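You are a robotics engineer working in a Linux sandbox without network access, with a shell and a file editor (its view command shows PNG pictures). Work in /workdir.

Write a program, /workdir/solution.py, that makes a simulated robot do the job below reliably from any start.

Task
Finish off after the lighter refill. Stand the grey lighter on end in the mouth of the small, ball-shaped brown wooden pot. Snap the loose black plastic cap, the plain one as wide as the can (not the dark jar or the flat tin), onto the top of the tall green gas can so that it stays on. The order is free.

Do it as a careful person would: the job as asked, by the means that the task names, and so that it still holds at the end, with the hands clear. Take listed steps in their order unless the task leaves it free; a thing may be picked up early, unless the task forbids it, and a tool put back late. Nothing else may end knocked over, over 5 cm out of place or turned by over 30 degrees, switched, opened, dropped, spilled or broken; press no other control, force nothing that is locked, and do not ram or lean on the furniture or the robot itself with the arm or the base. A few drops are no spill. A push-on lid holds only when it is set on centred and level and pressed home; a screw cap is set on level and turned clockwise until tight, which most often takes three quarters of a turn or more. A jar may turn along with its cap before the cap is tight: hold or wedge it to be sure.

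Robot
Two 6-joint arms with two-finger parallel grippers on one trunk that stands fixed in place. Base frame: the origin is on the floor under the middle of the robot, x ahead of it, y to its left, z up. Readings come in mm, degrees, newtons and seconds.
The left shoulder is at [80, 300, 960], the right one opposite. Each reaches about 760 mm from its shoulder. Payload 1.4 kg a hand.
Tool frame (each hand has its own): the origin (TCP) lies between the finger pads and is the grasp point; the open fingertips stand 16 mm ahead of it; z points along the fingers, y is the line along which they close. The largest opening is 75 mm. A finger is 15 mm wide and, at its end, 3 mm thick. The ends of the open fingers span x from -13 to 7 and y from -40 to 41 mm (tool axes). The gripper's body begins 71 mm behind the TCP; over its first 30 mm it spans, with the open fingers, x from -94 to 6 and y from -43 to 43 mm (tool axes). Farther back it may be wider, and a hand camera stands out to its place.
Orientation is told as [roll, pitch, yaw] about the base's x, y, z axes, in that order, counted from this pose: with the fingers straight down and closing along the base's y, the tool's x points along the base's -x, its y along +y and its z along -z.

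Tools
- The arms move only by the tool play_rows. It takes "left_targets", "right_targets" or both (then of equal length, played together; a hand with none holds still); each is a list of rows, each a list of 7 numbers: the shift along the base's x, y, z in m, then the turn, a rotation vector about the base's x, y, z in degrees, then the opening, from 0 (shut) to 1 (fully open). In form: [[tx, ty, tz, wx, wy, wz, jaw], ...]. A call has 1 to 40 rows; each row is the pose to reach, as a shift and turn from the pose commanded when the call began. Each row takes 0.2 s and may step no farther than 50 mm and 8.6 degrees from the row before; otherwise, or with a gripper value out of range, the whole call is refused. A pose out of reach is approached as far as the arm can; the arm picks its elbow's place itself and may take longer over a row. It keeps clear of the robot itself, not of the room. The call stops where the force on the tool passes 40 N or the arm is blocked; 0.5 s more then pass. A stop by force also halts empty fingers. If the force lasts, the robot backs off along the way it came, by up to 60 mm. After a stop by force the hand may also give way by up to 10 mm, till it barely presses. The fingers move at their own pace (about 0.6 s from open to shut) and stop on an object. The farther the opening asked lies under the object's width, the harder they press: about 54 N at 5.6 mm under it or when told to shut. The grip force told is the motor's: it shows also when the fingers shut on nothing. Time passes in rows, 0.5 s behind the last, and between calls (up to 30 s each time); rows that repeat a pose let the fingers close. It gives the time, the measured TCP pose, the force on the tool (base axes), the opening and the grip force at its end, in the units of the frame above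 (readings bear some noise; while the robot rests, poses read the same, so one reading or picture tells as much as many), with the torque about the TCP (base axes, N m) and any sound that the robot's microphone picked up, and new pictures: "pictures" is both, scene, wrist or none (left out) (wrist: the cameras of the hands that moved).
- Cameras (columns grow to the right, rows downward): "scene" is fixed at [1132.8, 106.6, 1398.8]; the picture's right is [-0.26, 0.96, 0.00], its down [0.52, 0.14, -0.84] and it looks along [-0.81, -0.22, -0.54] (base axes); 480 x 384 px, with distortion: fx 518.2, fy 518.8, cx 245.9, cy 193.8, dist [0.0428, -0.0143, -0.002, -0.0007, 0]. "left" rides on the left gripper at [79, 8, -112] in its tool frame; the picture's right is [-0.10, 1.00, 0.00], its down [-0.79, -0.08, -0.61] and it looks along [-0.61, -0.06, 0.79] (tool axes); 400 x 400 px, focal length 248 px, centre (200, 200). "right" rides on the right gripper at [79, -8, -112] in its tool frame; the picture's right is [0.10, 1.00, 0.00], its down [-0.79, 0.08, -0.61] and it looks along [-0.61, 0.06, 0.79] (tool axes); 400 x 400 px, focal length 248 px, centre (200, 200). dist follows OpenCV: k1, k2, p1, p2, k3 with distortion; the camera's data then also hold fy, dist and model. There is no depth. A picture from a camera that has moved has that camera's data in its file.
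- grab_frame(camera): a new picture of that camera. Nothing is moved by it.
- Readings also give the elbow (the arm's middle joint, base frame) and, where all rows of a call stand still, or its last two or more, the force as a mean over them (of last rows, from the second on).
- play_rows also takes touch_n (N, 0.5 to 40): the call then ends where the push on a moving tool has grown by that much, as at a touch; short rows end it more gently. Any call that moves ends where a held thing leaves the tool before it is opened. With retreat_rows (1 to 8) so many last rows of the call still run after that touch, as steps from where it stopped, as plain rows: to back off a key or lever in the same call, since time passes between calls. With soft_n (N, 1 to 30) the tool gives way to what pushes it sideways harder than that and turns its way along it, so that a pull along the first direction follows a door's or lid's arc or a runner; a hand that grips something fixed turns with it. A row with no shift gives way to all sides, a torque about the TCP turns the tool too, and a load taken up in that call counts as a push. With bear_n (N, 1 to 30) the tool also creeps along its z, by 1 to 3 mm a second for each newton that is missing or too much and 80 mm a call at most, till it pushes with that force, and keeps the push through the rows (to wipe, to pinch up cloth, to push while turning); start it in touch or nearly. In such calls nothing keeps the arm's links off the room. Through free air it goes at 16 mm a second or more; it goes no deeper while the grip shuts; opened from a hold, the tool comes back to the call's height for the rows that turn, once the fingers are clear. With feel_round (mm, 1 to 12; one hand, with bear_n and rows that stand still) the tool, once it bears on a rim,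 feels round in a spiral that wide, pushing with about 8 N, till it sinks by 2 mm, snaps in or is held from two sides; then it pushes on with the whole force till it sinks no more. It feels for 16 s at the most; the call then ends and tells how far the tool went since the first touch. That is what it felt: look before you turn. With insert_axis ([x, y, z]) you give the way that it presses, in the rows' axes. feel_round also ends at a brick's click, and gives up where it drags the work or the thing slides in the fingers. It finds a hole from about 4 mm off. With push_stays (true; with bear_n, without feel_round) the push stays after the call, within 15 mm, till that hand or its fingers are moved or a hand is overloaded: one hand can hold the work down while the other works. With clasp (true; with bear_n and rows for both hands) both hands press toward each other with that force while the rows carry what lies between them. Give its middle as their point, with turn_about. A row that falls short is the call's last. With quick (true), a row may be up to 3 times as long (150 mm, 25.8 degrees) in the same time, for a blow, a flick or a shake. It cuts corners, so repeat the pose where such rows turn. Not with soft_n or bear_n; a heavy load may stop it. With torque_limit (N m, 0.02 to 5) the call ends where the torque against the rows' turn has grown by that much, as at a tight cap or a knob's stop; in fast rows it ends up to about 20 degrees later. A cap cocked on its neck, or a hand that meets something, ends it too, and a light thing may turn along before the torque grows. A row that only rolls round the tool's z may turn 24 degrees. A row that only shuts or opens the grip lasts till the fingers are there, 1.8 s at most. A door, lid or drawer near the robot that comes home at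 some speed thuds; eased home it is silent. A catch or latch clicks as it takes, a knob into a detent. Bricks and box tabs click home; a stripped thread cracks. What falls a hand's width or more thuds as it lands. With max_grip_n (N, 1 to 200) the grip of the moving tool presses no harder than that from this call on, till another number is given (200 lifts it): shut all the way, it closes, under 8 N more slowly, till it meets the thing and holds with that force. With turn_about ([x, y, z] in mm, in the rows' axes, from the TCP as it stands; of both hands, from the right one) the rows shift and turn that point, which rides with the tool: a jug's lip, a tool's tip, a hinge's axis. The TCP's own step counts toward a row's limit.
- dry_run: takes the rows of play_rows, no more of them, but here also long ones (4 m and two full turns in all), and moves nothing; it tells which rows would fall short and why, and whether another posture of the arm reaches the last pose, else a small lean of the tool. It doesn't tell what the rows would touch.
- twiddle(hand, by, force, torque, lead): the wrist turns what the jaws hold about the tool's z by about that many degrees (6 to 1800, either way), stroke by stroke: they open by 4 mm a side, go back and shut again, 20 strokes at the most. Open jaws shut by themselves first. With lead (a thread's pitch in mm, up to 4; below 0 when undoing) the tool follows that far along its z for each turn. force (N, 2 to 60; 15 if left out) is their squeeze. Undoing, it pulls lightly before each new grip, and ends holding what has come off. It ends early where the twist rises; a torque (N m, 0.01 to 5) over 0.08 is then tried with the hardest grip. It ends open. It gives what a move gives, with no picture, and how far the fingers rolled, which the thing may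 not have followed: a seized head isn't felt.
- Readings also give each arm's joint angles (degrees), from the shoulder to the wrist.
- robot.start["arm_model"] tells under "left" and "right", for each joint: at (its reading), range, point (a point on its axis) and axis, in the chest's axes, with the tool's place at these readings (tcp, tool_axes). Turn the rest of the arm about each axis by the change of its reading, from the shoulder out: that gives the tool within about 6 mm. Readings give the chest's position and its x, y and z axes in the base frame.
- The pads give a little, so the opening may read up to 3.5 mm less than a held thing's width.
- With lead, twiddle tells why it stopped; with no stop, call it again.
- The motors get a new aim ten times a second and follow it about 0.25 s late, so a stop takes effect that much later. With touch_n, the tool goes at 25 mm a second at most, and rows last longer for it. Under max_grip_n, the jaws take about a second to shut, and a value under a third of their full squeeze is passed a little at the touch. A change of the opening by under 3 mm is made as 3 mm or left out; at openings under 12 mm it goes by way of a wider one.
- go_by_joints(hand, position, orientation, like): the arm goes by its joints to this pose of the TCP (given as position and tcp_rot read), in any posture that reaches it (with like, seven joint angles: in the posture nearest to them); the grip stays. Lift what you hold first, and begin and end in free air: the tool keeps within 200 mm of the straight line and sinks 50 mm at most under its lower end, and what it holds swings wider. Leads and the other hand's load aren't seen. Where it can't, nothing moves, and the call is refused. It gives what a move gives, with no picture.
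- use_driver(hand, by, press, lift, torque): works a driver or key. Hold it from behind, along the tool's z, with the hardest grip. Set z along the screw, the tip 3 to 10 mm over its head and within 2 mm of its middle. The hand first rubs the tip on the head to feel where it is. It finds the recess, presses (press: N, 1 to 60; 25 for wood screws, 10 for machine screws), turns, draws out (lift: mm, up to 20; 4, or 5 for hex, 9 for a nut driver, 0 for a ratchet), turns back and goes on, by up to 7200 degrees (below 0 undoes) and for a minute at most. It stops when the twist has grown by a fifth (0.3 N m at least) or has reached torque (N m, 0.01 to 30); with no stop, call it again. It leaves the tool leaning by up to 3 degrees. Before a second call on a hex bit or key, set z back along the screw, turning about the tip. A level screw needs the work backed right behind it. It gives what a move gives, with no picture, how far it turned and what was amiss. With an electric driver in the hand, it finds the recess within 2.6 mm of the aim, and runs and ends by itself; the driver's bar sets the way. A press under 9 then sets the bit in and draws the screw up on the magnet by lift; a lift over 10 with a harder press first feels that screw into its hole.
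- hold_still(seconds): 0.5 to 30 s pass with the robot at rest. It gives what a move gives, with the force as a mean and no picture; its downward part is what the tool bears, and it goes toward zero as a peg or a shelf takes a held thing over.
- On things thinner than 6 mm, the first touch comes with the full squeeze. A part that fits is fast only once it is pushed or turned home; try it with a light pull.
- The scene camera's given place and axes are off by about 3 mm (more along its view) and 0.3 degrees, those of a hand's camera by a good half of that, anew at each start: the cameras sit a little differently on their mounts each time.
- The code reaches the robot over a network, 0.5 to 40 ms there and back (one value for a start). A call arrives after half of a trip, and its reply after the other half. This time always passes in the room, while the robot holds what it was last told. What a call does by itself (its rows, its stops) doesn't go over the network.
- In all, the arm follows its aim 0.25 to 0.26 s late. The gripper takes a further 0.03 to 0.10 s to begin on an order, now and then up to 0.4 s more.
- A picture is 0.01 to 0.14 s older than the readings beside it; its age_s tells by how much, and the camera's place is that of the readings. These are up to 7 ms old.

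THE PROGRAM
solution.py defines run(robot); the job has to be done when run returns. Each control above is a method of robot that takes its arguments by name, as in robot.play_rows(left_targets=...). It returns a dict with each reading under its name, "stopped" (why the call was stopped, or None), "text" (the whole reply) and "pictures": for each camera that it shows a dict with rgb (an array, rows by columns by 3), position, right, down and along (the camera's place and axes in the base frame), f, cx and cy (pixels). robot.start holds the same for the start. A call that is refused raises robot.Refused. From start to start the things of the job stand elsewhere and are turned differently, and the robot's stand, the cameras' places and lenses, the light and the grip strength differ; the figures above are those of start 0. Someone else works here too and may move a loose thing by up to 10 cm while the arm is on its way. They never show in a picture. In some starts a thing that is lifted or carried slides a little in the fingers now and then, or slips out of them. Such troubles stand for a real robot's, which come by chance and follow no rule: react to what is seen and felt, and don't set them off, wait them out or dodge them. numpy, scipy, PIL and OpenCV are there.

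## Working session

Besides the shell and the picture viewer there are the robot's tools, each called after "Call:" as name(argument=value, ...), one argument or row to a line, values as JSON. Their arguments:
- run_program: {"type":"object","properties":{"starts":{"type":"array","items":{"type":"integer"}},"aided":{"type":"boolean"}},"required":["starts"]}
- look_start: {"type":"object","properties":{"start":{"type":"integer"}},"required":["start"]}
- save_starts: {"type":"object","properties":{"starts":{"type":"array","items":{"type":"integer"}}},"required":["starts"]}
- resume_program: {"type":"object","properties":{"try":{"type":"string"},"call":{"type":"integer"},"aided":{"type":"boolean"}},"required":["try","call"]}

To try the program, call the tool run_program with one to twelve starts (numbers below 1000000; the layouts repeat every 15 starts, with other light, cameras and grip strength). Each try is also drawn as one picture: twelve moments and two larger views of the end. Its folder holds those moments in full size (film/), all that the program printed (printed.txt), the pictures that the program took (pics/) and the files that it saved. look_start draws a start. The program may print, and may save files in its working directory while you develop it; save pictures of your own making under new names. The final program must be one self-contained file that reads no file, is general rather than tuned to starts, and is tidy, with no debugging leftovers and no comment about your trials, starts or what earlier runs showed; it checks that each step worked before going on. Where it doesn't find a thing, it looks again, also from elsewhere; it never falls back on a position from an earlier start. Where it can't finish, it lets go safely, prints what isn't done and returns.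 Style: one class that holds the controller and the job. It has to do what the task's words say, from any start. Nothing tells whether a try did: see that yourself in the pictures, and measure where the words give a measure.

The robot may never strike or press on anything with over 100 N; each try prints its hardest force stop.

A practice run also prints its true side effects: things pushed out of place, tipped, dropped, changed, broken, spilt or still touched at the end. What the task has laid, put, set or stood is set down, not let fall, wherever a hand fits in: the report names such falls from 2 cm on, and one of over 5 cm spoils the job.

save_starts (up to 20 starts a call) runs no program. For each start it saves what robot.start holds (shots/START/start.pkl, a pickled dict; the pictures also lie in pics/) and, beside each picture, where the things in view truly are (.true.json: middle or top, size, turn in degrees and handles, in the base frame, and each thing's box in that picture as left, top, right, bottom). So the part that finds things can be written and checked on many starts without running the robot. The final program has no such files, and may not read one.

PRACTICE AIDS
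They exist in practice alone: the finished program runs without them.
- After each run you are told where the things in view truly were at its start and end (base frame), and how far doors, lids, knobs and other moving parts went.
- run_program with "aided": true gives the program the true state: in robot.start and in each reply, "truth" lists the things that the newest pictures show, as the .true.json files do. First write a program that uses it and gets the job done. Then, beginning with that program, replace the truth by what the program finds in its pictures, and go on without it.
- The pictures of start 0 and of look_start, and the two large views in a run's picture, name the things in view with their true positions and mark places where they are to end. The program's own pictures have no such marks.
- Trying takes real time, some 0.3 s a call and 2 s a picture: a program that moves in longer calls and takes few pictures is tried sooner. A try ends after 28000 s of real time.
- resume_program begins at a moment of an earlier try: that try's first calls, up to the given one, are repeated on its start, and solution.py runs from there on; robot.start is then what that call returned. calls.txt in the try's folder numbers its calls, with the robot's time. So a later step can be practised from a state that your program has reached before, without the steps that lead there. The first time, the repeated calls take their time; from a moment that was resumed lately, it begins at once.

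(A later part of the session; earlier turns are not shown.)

```bash
cd /workdir; wc -l src/*.py; cat src/1_head.py src/2_vision.py
```

```text
   18 src/1_head.py
  322 src/2_vision.py
   94 src/3_arm.py
  622 src/4_job.py
 1056 total
"""Stand the lighter in the wooden pot and snap the cap onto the gas can.

Things are found by fitting the outlines of their known shapes to the pictures. Every fit also
corrects an estimate of how far each hand truly is from its readings, so that the last look before
a grasp or a placing gives the thing's place relative to the fingers. Units: mm, degrees, newtons.
"""
from types import SimpleNamespace

import cv2
import numpy as np
from scipy.spatial.transform import Rotation

TABLE = 760.0
TABLE_AREA = np.array([[400.0, -460.0], [840.0, 300.0]])
UP = np.array([0.0, 0.0, 1.0])
DOWNWARD = np.diag([-1.0, 1.0, -1.0])
HANDS = ('left', 'right')


# Geometry

def turn(vector):
    return Rotation.from_rotvec(vector, degrees=True).as_matrix()


def turn_between(start, end):
    return Rotation.from_matrix(end @ start.T).as_rotvec(degrees=True)


def attitude(yaw, pitch, lean=0.0):
    """Tool axes with the fingers raised by pitch from straight down towards the heading yaw."""
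    return turn([0, 0, yaw]) @ turn([lean, 0, 0]) @ turn([0, -pitch, 0]) @ DOWNWARD


def heading(vector):
    return np.degrees(np.arctan2(vector[1], vector[0]))


def along(yaw):
    return turn([0, 0, yaw])[:, 0]


def wrap(angle):
    return (angle + 180) % 360 - 180


def compose(outer, inner):
    return outer[0] @ inner[0], outer[0] @ inner[1] + outer[1]


def invert(pose):
    return pose[0].T, -pose[0].T @ pose[1]


def nudge(pose, twist):
    return turn(twist[:3]) @ pose[0], pose[1] + twist[3:]


def twist_between(start, end):
    return np.r_[turn_between(start[0], end[0]), end[1] - start[1]]


def spread(*sigmas):
    return np.diag(np.square(sigmas, dtype=float))


# Shapes. Each has its origin in the middle of its foot and its z along its axis.

def rings(*profile, flat=1.0, boxy=2.0):
    angle = np.linspace(0, 2 * np.pi, 56, endpoint=False)
    c, s = np.cos(angle), np.sin(angle)
    k = (abs(c) ** boxy + abs(s) ** boxy) ** (-1 / boxy)
    return np.concatenate([np.c_[flat * r * k * c, r * k * s, np.full_like(c, z)] for r, z in profile])


def contour(points, contrast='any', seen='always', bleed=0.3):
    """The hull of the points is an edge; a bright side bleeds over it by some tenths of a pixel."""
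    return SimpleNamespace(points=points, contrast=contrast, seen=seen, bleed=bleed)


CONTRASTS = {'any': None, 'dark inside': np.array([0.58, 0.58, 0.58]), 'green outside': np.array([-1.2, 0.9, 0.3])}
OVAL = dict(flat=0.555, boxy=2.33)
CAN_RIM, CAN_TOP, CAP_SEAT, CAP_HEIGHT, CAP_RADIUS = 175.0, 204.0, 181.0, 36.2, 25.9
POT_FLOOR, POT_HEIGHT, POT_RADIUS = 7.0, 49.3, 27.6
LIGHTER_BODY, LIGHTER_LENGTH, LIGHTER_HALF = 69.1, 80.5, 6.9
BALL = [(np.sqrt(POT_RADIUS ** 2 - (0.94 * (z - 26.4)) ** 2), z) for z in np.linspace(0, POT_HEIGHT, 13)]
SHAPES = {
    'can': [contour(rings((26.1, 0), (26.2, 177), (16.3, 191)), bleed=0.25),
            contour(rings((26.1, CAN_RIM)), 'green outside', 'near side', 0.0)],
    'cap': [contour(rings((CAP_RADIUS, 0), (CAP_RADIUS, 34.4), (24.0, CAP_HEIGHT)), 'dark inside', bleed=0.45)],
    'pot': [contour(rings(*BALL), 'dark inside'),
            contour(rings((17.1, POT_HEIGHT)), 'dark inside', 'from above')],
    'lighter': [contour(rings((12.4, 0), (12.4, LIGHTER_BODY), **OVAL), bleed=0.1),
                contour(rings((12.4, 0), **OVAL), 'dark inside', 'from below', 0.1)],
    'torch': [contour(rings((10.0, 0), (10.0, 115.0)), 'dark inside')],
}
TONES = {'can': 'green', 'cap': 'dark', 'pot': 'dark', 'lighter': 'grey', 'torch': 'dark'}
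FINGERS_SHUT = np.array([[(203, 162), (185, 185), (140, 252), (130, 292), (203, 292)],
                         [(203, 162), (222, 190), (272, 265), (275, 292), (203, 292)]])
FINGERS_OPEN = np.array([[(136, 156), (110, 182), (35, 240), (0, 285), (128, 285)],
                         [(270, 168), (290, 193), (372, 265), (385, 285), (262, 314)]])
FINGERTIP = np.array([(6, 0, 16), (6, 2.65, 16), (-4, -0.1, 16), (6, 11.4, -30), (-44, -1.1, -27)])
MARGIN = 100


# Vision

def make_view(picture, hand=None, opening=0.0):
    """A picture made ready for measuring, with the pixels that the own gripper leaves free."""
    rgb = np.ascontiguousarray(picture['rgb'])
    focal = np.array([picture['f'], picture.get('fy', picture['f'])])
    centre = np.array([picture['cx'], picture['cy']]) - 0.5
    if 'dist' in picture:
        matrix = np.array([[focal[0], 0, centre[0]], [0, focal[1], centre[1]], [0, 0, 1]])
        rgb = cv2.undistort(rgb, matrix, np.array(picture['dist']))
    hidden = np.zeros(rgb.shape[:2], np.uint8)
    if hand:
        for finger in FINGERS_SHUT + (FINGERS_OPEN - FINGERS_SHUT) * opening / 75:
            cv2.fillPoly(hidden, [finger.astype(np.int32)], 1)
        hidden[275:] = 1
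        hidden = cv2.dilate(hidden[:, ::1 if hand == 'right' else -1].copy(), np.ones((15, 15), np.uint8))
    free = np.pad(1.0 - hidden[3:-3, 3:-3], 3).astype(np.float32)
    soft = cv2.GaussianBlur(rgb.astype(np.float32), (0, 0), 0.8) + 4
    light = soft.mean(2) / np.percentile(soft.mean(2), 90)
    red, blue = np.log(soft[..., 0] / soft[..., 1]), np.log(soft[..., 2] / soft[..., 1])
    tones = {'green': red < -0.05, 'dark': (light < 0.5) & (red > -0.1),
             'grey': (light > 0.2) & (abs(red - 0.15) < 0.2) & (abs(blue + 0.2) < 0.25)}
    axes = Rotation.from_matrix(np.array([picture['right'], picture['down'], picture['along']]).T).as_matrix()
    return SimpleNamespace(
        hand=hand, focal=focal, centre=centre, free=free, light=light, maps={}, rgb=rgb,
        tones={name: tone.astype(np.float32) for name, tone in tones.items()},
        image=cv2.GaussianBlur(np.sqrt(rgb.astype(np.float32) + 8), (0, 0), 0.6),
        camera=(axes, np.array(picture['position'], float)))


def project(view, points):
    """Pixels and depths of points."""
    local = (points - view.camera[1]) @ view.camera[0]
    depth = np.maximum(local[..., 2:], 10)
    return local[..., :2] / depth * view.focal + view.centre, depth


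def sample(image, pixels):
    grid = pixels.astype(np.float32).reshape(len(pixels), -1, 2)
    return cv2.remap(image, grid, None, cv2.INTER_LINEAR).reshape(pixels.shape[:-1] + image.shape[2:])


def outline(view, shape, pose, most=160):
    """Points along the shape's visible edges, with their outward normals in the picture."""
    axes, origin = pose
    eye = (view.camera[1] - origin) @ axes
    found = []
    for part in shape:
        slope = (eye[2] - part.points[0, 2]) / np.linalg.norm(eye)
        if part.seen == 'from above' and slope < 0.1 or part.seen == 'from below' and slope > -0.1:
            continue
        pixels, depth = project(view, part.points @ axes.T + origin)
        hull = cv2.convexHull(pixels.astype(np.float32), returnPoints=False)[:, 0]
        after = np.roll(hull, -1)
        side = pixels[after] - pixels[hull]
        length = np.hypot(*side.T) + 1e-9
        ends = np.cumsum(length)
        marks = np.arange(0, ends[-1], max(2.5, ends[-1] / most))
        i = np.searchsorted(ends, marks)
        share = ((ends[i] - marks) / length[i])[:, None]
        first, second = share / depth[hull[i]], (1 - share) / depth[after[i]]
        points = (part.points[hull[i]] * first + part.points[after[i]] * second) / (first + second)
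        normals = side[i, ::-1] * [1, -1] / length[i, None]
        keep = (points[:, :2] * (eye - points)[:, :2]).sum(1) > 0 if part.seen == 'near side' else slice(None)
        if len(points[keep]):
            found.append((part, points[keep] @ axes.T + origin, normals[keep]))
    return found


def find_edges(view, part, pixels, normals, reach):
    """Offset to the likeliest edge along each normal, and how clear that edge is."""
    steps = np.arange(-reach - 1, reach + 1.01, 0.5)
    across = np.array([-1, 0, 1])[:, None, None] * (normals[:, ::-1] * [1, -1])
    profile = sample(view.image, pixels[:, None] + steps[:, None] * normals[:, None] + across[:, :, None]).mean(0)
    change, steps = profile[:, 2:] - profile[:, :-2], steps[2:-2]
    contrast = CONTRASTS[part.contrast]
    strength = np.linalg.norm(change, axis=2) if contrast is None else np.maximum(change @ contrast, 0)
    before, here, behind = strength[:, :-2], strength[:, 1:-1], strength[:, 2:]
    merit = (here > before) * (here >= behind) * here / (here + 1) * np.exp(-0.5 * (steps / reach) ** 2)
    rows, best = np.arange(len(merit)), merit.argmax(1)
    a, b, c = before[rows, best], here[rows, best], behind[rows, best]
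    offset = steps[best] + 0.25 * np.clip((a - c) / np.minimum(a - 2 * b + c, -1e-6), -1, 1)
    return offset + part.bleed, b * b / (b * b + 0.25 ** 2) * (merit.max(1) > 0)


def fit_outline(view, shape, pose, prior, covariance):
    """Pull the shape from the pose onto the picture's edges, held by a Gaussian prior on its twist."""
    stiffness = np.linalg.inv(covariance)
    for reach in (5, 4, 3, 2.5, 2, 1.5, 1.5):
        slopes, offsets, clarity, free = [], [], [], []
        for part, points, normals in outline(view, shape, pose):
            pixels, depth = project(view, points)
            lateral = normals * view.focal / depth
            inward = -(normals * (pixels - view.centre)).sum(1) / depth[:, 0]
            push = np.c_[lateral, inward] @ view.camera[0].T
            slopes.append(np.c_[np.radians(np.cross(points - pose[1], push)), push])
            offset, clear = find_edges(view, part, pixels, normals, reach)
            free.append(sample(view.free, pixels) > 0.99)
            offsets.append(offset)
            clarity.append(clear * free[-1])
        slopes, offsets, clarity, free = map(np.concatenate, (slopes, offsets, clarity, free))
        pull, step = stiffness @ twist_between(pose, prior), np.zeros(6)
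        for _ in range(4):
            weight = clarity / (1 + (2.5 * (offsets - slopes @ step) / reach) ** 2) ** 2
            information = slopes.T @ (slopes * weight[:, None]) + stiffness
            step = np.linalg.solve(information, slopes.T @ (weight * offsets) + pull)
        pose = nudge(pose, step)
    twist = twist_between(prior, pose)
    match = (clarity * (abs(offsets - slopes @ step) < 0.9)).sum() / max(free.sum(), 30)
    return SimpleNamespace(pose=pose, twist=twist, covariance=np.linalg.inv(information), match=match,
                           shown=free.mean(), surprise=np.sqrt(twist @ stiffness @ twist))


def response_maps(view, kind):
    """Padded maps of a tone, or of how well each pixel suits an edge in each of 16 directions."""
    if kind not in view.maps:
        if kind in view.tones:
            maps = view.tones[kind][None]
        else:
            smooth = cv2.GaussianBlur(view.image, (0, 0), 1.0)
            slope = np.stack([cv2.Sobel(smooth, cv2.CV_32F, *order) / 8 for order in ((1, 0), (0, 1))], 2)
            if CONTRASTS[kind] is None:
                strongest = np.square(slope).sum(2, keepdims=True).argmax(3)[..., None]
                slope = np.take_along_axis(slope, strongest, 3)[..., 0] * 1.7
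            else:
                slope = slope @ CONTRASTS[kind]
            slope = slope / np.sqrt(np.square(slope).sum(2, keepdims=True) + 0.2 ** 2)
            angle = np.arange(16) * np.pi / 8
            maps = np.tensordot(np.c_[np.cos(angle), np.sin(angle)], slope, (1, 2)).astype(np.float32)
            maps = abs(maps) if CONTRASTS[kind] is None else np.maximum(maps, 0)
            maps = np.square(np.square(maps))
        maps = maps * view.free + 0.3 * (1 - view.free)
        view.maps[kind] = np.pad(maps, ((0, 0), (MARGIN,) * 2, (MARGIN,) * 2), constant_values=0.3)
    return view.maps[kind]


def slide(view, name, pose, window):
    """The best score of the shape slid about the picture by up to window pixels, and its pose there."""
    parts = outline(view, SHAPES[name], pose, most=36)
    steps = np.arange(-window, window + 1, 2)
    width = view.free.shape[1] + 2 * MARGIN
    shifts = (steps[:, None] * width + steps).ravel()

    def total(kind, layers, pixels):
        maps = response_maps(view, kind)
        column, row = np.clip(pixels.round() + MARGIN, window, np.array(maps.shape[:0:-1]) - window - 1).astype(int).T
        return maps.ravel()[((layers * maps.shape[1] + row) * width + column)[:, None] + shifts].sum(0)

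    score = count = 0
    for part, points, normals in parts:
        pixels = project(view, points)[0]
        weight = np.hypot(*np.diff(pixels, axis=0).T).sum() / len(pixels) + 1e-6
        layers = np.round(np.arctan2(normals[:, 1], normals[:, 0]) * 8 / np.pi).astype(int) % 16
        score, count = score + weight * total(part.contrast, layers, pixels), count + weight * len(pixels)
    border = parts[0][1][::2]
    inside = project(view, 0.55 * border + 0.45 * border.mean(0))[0]
    score = score / count * (0.4 + 0.6 * total(TONES[name], 0, inside) / len(inside))
    row, column = divmod(score.argmax(), len(steps))
    depth = project(view, border.mean(0))[1]
    shift = view.camera[0][:, :2] @ (np.array([steps[column], steps[row]]) / view.focal * depth)
    return score.max(), (pose[0], pose[1] + shift)


def shade(view, image, pose, points):
    """Values of an image at those points of a thing that are in sight."""
    pixels = project(view, points @ pose[0].T + pose[1])[0]
    return sample(image, pixels)[sample(view.free, pixels) > 0.99]


def looks_right(view, name, pose):
    """From 0 to 1, how well the inside of a fitted outline suits the thing."""
    border = (outline(view, SHAPES[name], pose)[0][1] - pose[1]) @ pose[0]
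    middle = border.mean(0)
    inside = np.concatenate([middle + k * (border - middle) for k in (0.25, 0.5, 0.75)])
    tone = shade(view, view.tones[TONES[name]], pose, inside)
    if len(tone) < 10:
        return 0.0
    merit = min(tone.mean() / (0.2 if name == 'can' else 0.8), 1)
    eye = (view.camera[1] - pose[1]) @ pose[0] - middle
    eye /= np.linalg.norm(eye)
    if name == 'pot' and eye[2] > 0.4:
        mouth = shade(view, view.light, pose, rings((9, POT_HEIGHT)))
        merit *= np.interp(np.median(mouth), (0.12, 0.2), (1, 0)) if len(mouth) else 1
    if name == 'lighter' and abs(eye[0]) > 0.45:
        face = np.array([[5 * np.sign(eye[0]), y, z] for y in np.linspace(-9, 9, 9) for z in (-3, -1, 1, 3)])
        head, foot = (shade(view, view.light, pose, face + z * UP) for z in (74, 7))
        if min(len(head), len(foot)) > 20:
            busy = np.log(head).std() / (np.log(foot).std() + 0.03)
            merit *= np.interp(busy, (0.7, 1.6), (0.5, 1))
    return merit


def locate(view, name, guesses, window, expect):
    """The best fit of a thing from the most promising guessed poses; expect gives a guess its prior."""
    ranked = []
    for pose in guesses:
        pixels, depth = project(view, SHAPES[name][0].points[::14] @ pose[0].T + pose[1])
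        beyond = np.maximum(-pixels, pixels - view.free.shape[::-1]).max(1)
        if depth.min() > 15 and beyond.min() < 0:
            pixel_window = int(np.clip(window * view.focal[0] / depth.mean(), 4, MARGIN // 2))
            ranked.append(slide(view, name, pose, pixel_window // 2 * 2))
    ranked.sort(key=lambda entry: -entry[0])
    fits, tried = [], []
    for _, pose in ranked:
        if len(fits) < 12 and sum(np.linalg.norm(pose[1] - place) < 25 for place in tried) < 4:
            tried.append(pose[1])
            prior = expect(pose)
            fit = fit_outline(view, SHAPES[name], pose, prior.pose, prior.covariance)
            fit.prior = prior
            fit.merit = fit.match * looks_right(view, name, fit.pose) * np.interp(fit.shown, (0.15, 0.4), (0, 1))
            fit.merit *= np.interp(fit.surprise, (3.5, 7), (1, 0.4))
            fits.append(fit)
    return max(fits, key=lambda fit: fit.merit, default=SimpleNamespace(merit=0.0, shown=0.0))


def measure_mount(picture, camera, opening):
    """Where the open fingertips appear in the tool frame, seen by a camera at its told place in it."""
    view = make_view(picture)
    view.camera, view.free[192:] = camera, 0
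    shape = [contour((FINGERTIP + [0, opening / 2, 0]) * [1, side, 1], 'dark inside') for side in (-1, 1)]
    prior, covariance = (np.eye(3), np.zeros(3)), spread(0.15, 0.15, 0.15, 1.8, 1.8, 1.8)
    starts = [(np.eye(3), camera[0] @ [x, y, 0]) for x in (-2.5, 0, 2.5) for y in (-2.5, 0, 2.5)]
    return max((fit_outline(view, shape, pose, prior, covariance) for pose in starts), key=lambda fit: fit.match)


def bare_table(view, xs, ys):
    """For each point of a grid on the table, its distance from the border of the widest plain patch."""
    pixels = project(view, np.stack([*np.meshgrid(xs, ys, indexing='ij'), np.full((len(xs), len(ys)), TABLE)], 2))[0]
    smooth = cv2.GaussianBlur(view.image, (0, 0), 1.5)
    slope = np.hypot(*(cv2.Sobel(smooth, cv2.CV_32F, *order) / 8 for order in ((1, 0), (0, 1)))).max(2)
    plain = np.pad((sample(slope, pixels) < 0.07) & (sample(view.free, pixels) > 0.99), 1)
    count, labels = cv2.connectedComponents(plain.astype(np.uint8), connectivity=4)
    weight = np.bincount(labels.ravel(), np.pad(sample(view.light, pixels), 1).ravel() ** 3 * plain.ravel(), count)
    patch = (plain & (labels == weight.argmax())).astype(np.uint8)
    return cv2.distanceTransform(patch, cv2.DIST_L2, 5)[1:-1, 1:-1] * (xs[1] - xs[0])
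```

```bash
cd /workdir; cat src/3_arm.py
```

```text
# Kinematics

JOINTS = [0, 1, 3, 4, 5, 6]
STIFFNESS = np.array([80.0, 80.0, 80.0, 10.0, 10.0, 10.0])
PLAY = np.array([0.3, 0.75, 0.45, 0.4, 0.3, 0.15])
PAD = np.array([3.0, 0.0, 12.0])


def make_arm(start, hand):
    model, chest = start['arm_model'][hand], np.array(start['chest position'])
    axes = np.array(model['axis'])[JOINTS]
    return SimpleNamespace(
        home=np.array(model['at'])[JOINTS], limits=np.array(model['range'])[JOINTS].T,
        points=np.array(model['point'])[JOINTS] + chest, axes=axes / np.linalg.norm(axes, axis=1, keepdims=True),
        tool=(Rotation.from_matrix(np.array(model['tool_axes']).T).as_matrix(), np.array(model['tcp']) + chest))


def forward(arm, joints):
    """The tool's pose, and its twist for each degree of each joint."""
    pose, points, axes = (np.eye(3), np.zeros(3)), [], []
    for point, axis, swing in zip(arm.points, arm.axes, turn(arm.axes * (joints - arm.home)[:, None])):
        points.append(pose[0] @ point + pose[1])
        axes.append(pose[0] @ axis)
        pose = compose(pose, (swing, point - swing @ point))
    pose = compose(pose, arm.tool)
    return pose, np.c_[axes, np.radians(np.cross(axes, pose[1] - np.array(points)))].T


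def inverse(arm, pose, joints, margin=1.5):
    """The joint angles nearest the given ones for a pose, and by how much they miss it."""
    scale = np.array([3.0, 3.0, 3.0, 1.0, 1.0, 1.0])
    for _ in range(40):
        reached, jacobian = forward(arm, joints)
        miss, jacobian = twist_between(reached, pose) * scale, jacobian * scale[:, None]
        step = np.linalg.solve(jacobian.T @ jacobian + 0.02 * np.eye(6), jacobian.T @ miss)
        moved = np.clip(joints + step / max(1, abs(step).max() / 20), arm.limits[0] + margin, arm.limits[1] - margin)
        if abs(moved - joints).max() < 0.003:
            break
        joints = moved
    return joints, np.linalg.norm(miss)


def hand_balls(hand, opening):
    """Balls (x, y, z, radius) in the tool frame that cover the fingers, the gripper, the wrist and the camera."""
    w, lens = opening / 2, 7.5 if hand == 'left' else -7.5
    chains = [[(-44, 0, -110, 36), (-44, 0, -230, 38)], [(6, 0, -110, 12), (79, lens, -112, 12), (79, lens, -112, 18)]]
    for side in (-1, 1):
        chains += [np.array(chain) * [1, side, 1, 1] for chain in (
            [(5, w + 1, 15, 1.5), (-3, w + 1, 15, 1.5), (-42, w + 4, -27, 4), (-88, w + 8, -50, 7), (-88, 37, -76, 6),
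             (-88, 37, -95, 6), (0, 37, -95, 6)],
            [(5, w + 1, 15, 1.5), (1, w + 6, -30, 6), (2, w + 11, -64, 11), (-88, w + 8, -58, 9)])]
    return np.concatenate([np.linspace(a, b, 7) for chain in chains for a, b in zip(chain, chain[1:])])


def clearance(balls, middle, radius, top):
    """The least distance from the balls to an upright cylinder."""
    side, above = np.hypot(*(balls[:, :2] - middle[:2]).T) - radius, balls[:, 2] - top
    distance = np.hypot(np.maximum(side, 0), np.maximum(above, 0)) + np.minimum(np.maximum(side, above), 0)
    return (distance - balls[:, 3]).min()


def between(start, end, mm, degrees):
    """Poses along the straight way from one pose to another, no farther apart than given."""
    twist = twist_between(start, end)
    count = int(max(np.linalg.norm(twist[:3]) / degrees, np.linalg.norm(twist[3:]) / mm)) + 1
    return [nudge(start, twist * (i + 1) / count) for i in range(count)]


def shifted(pose, back=0.0, up=0.0):
    """A tool pose drawn back against its heading and raised."""
    return pose[0], pose[1] - back * along(heading(pose[0][:, 1]) - 90) + up * UP


def pinch(point, yaw, pitch, lean=0.0):
    """The tool pose with the pads over the point and the lowest corner of the fingertips at its height."""
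    axes = attitude(yaw, pitch, lean)
    offset = axes @ PAD
    offset[2] = min((axes @ corner)[2] for corner in ((6, 0, 16), (-4, 0, 16)))
    return axes, point - offset


def standing(point, height=0.0):
    return np.eye(3), np.array([point[0], point[1], TABLE + 0.4 + height])


def lying(point, yaw, radius):
    return turn([0, 0, yaw]) @ turn([0, 90, 0]), np.array([point[0], point[1], TABLE + 0.4 + radius])


def on_axis(pose, distance):
    return pose[1] + distance * pose[0][:, 2]
```

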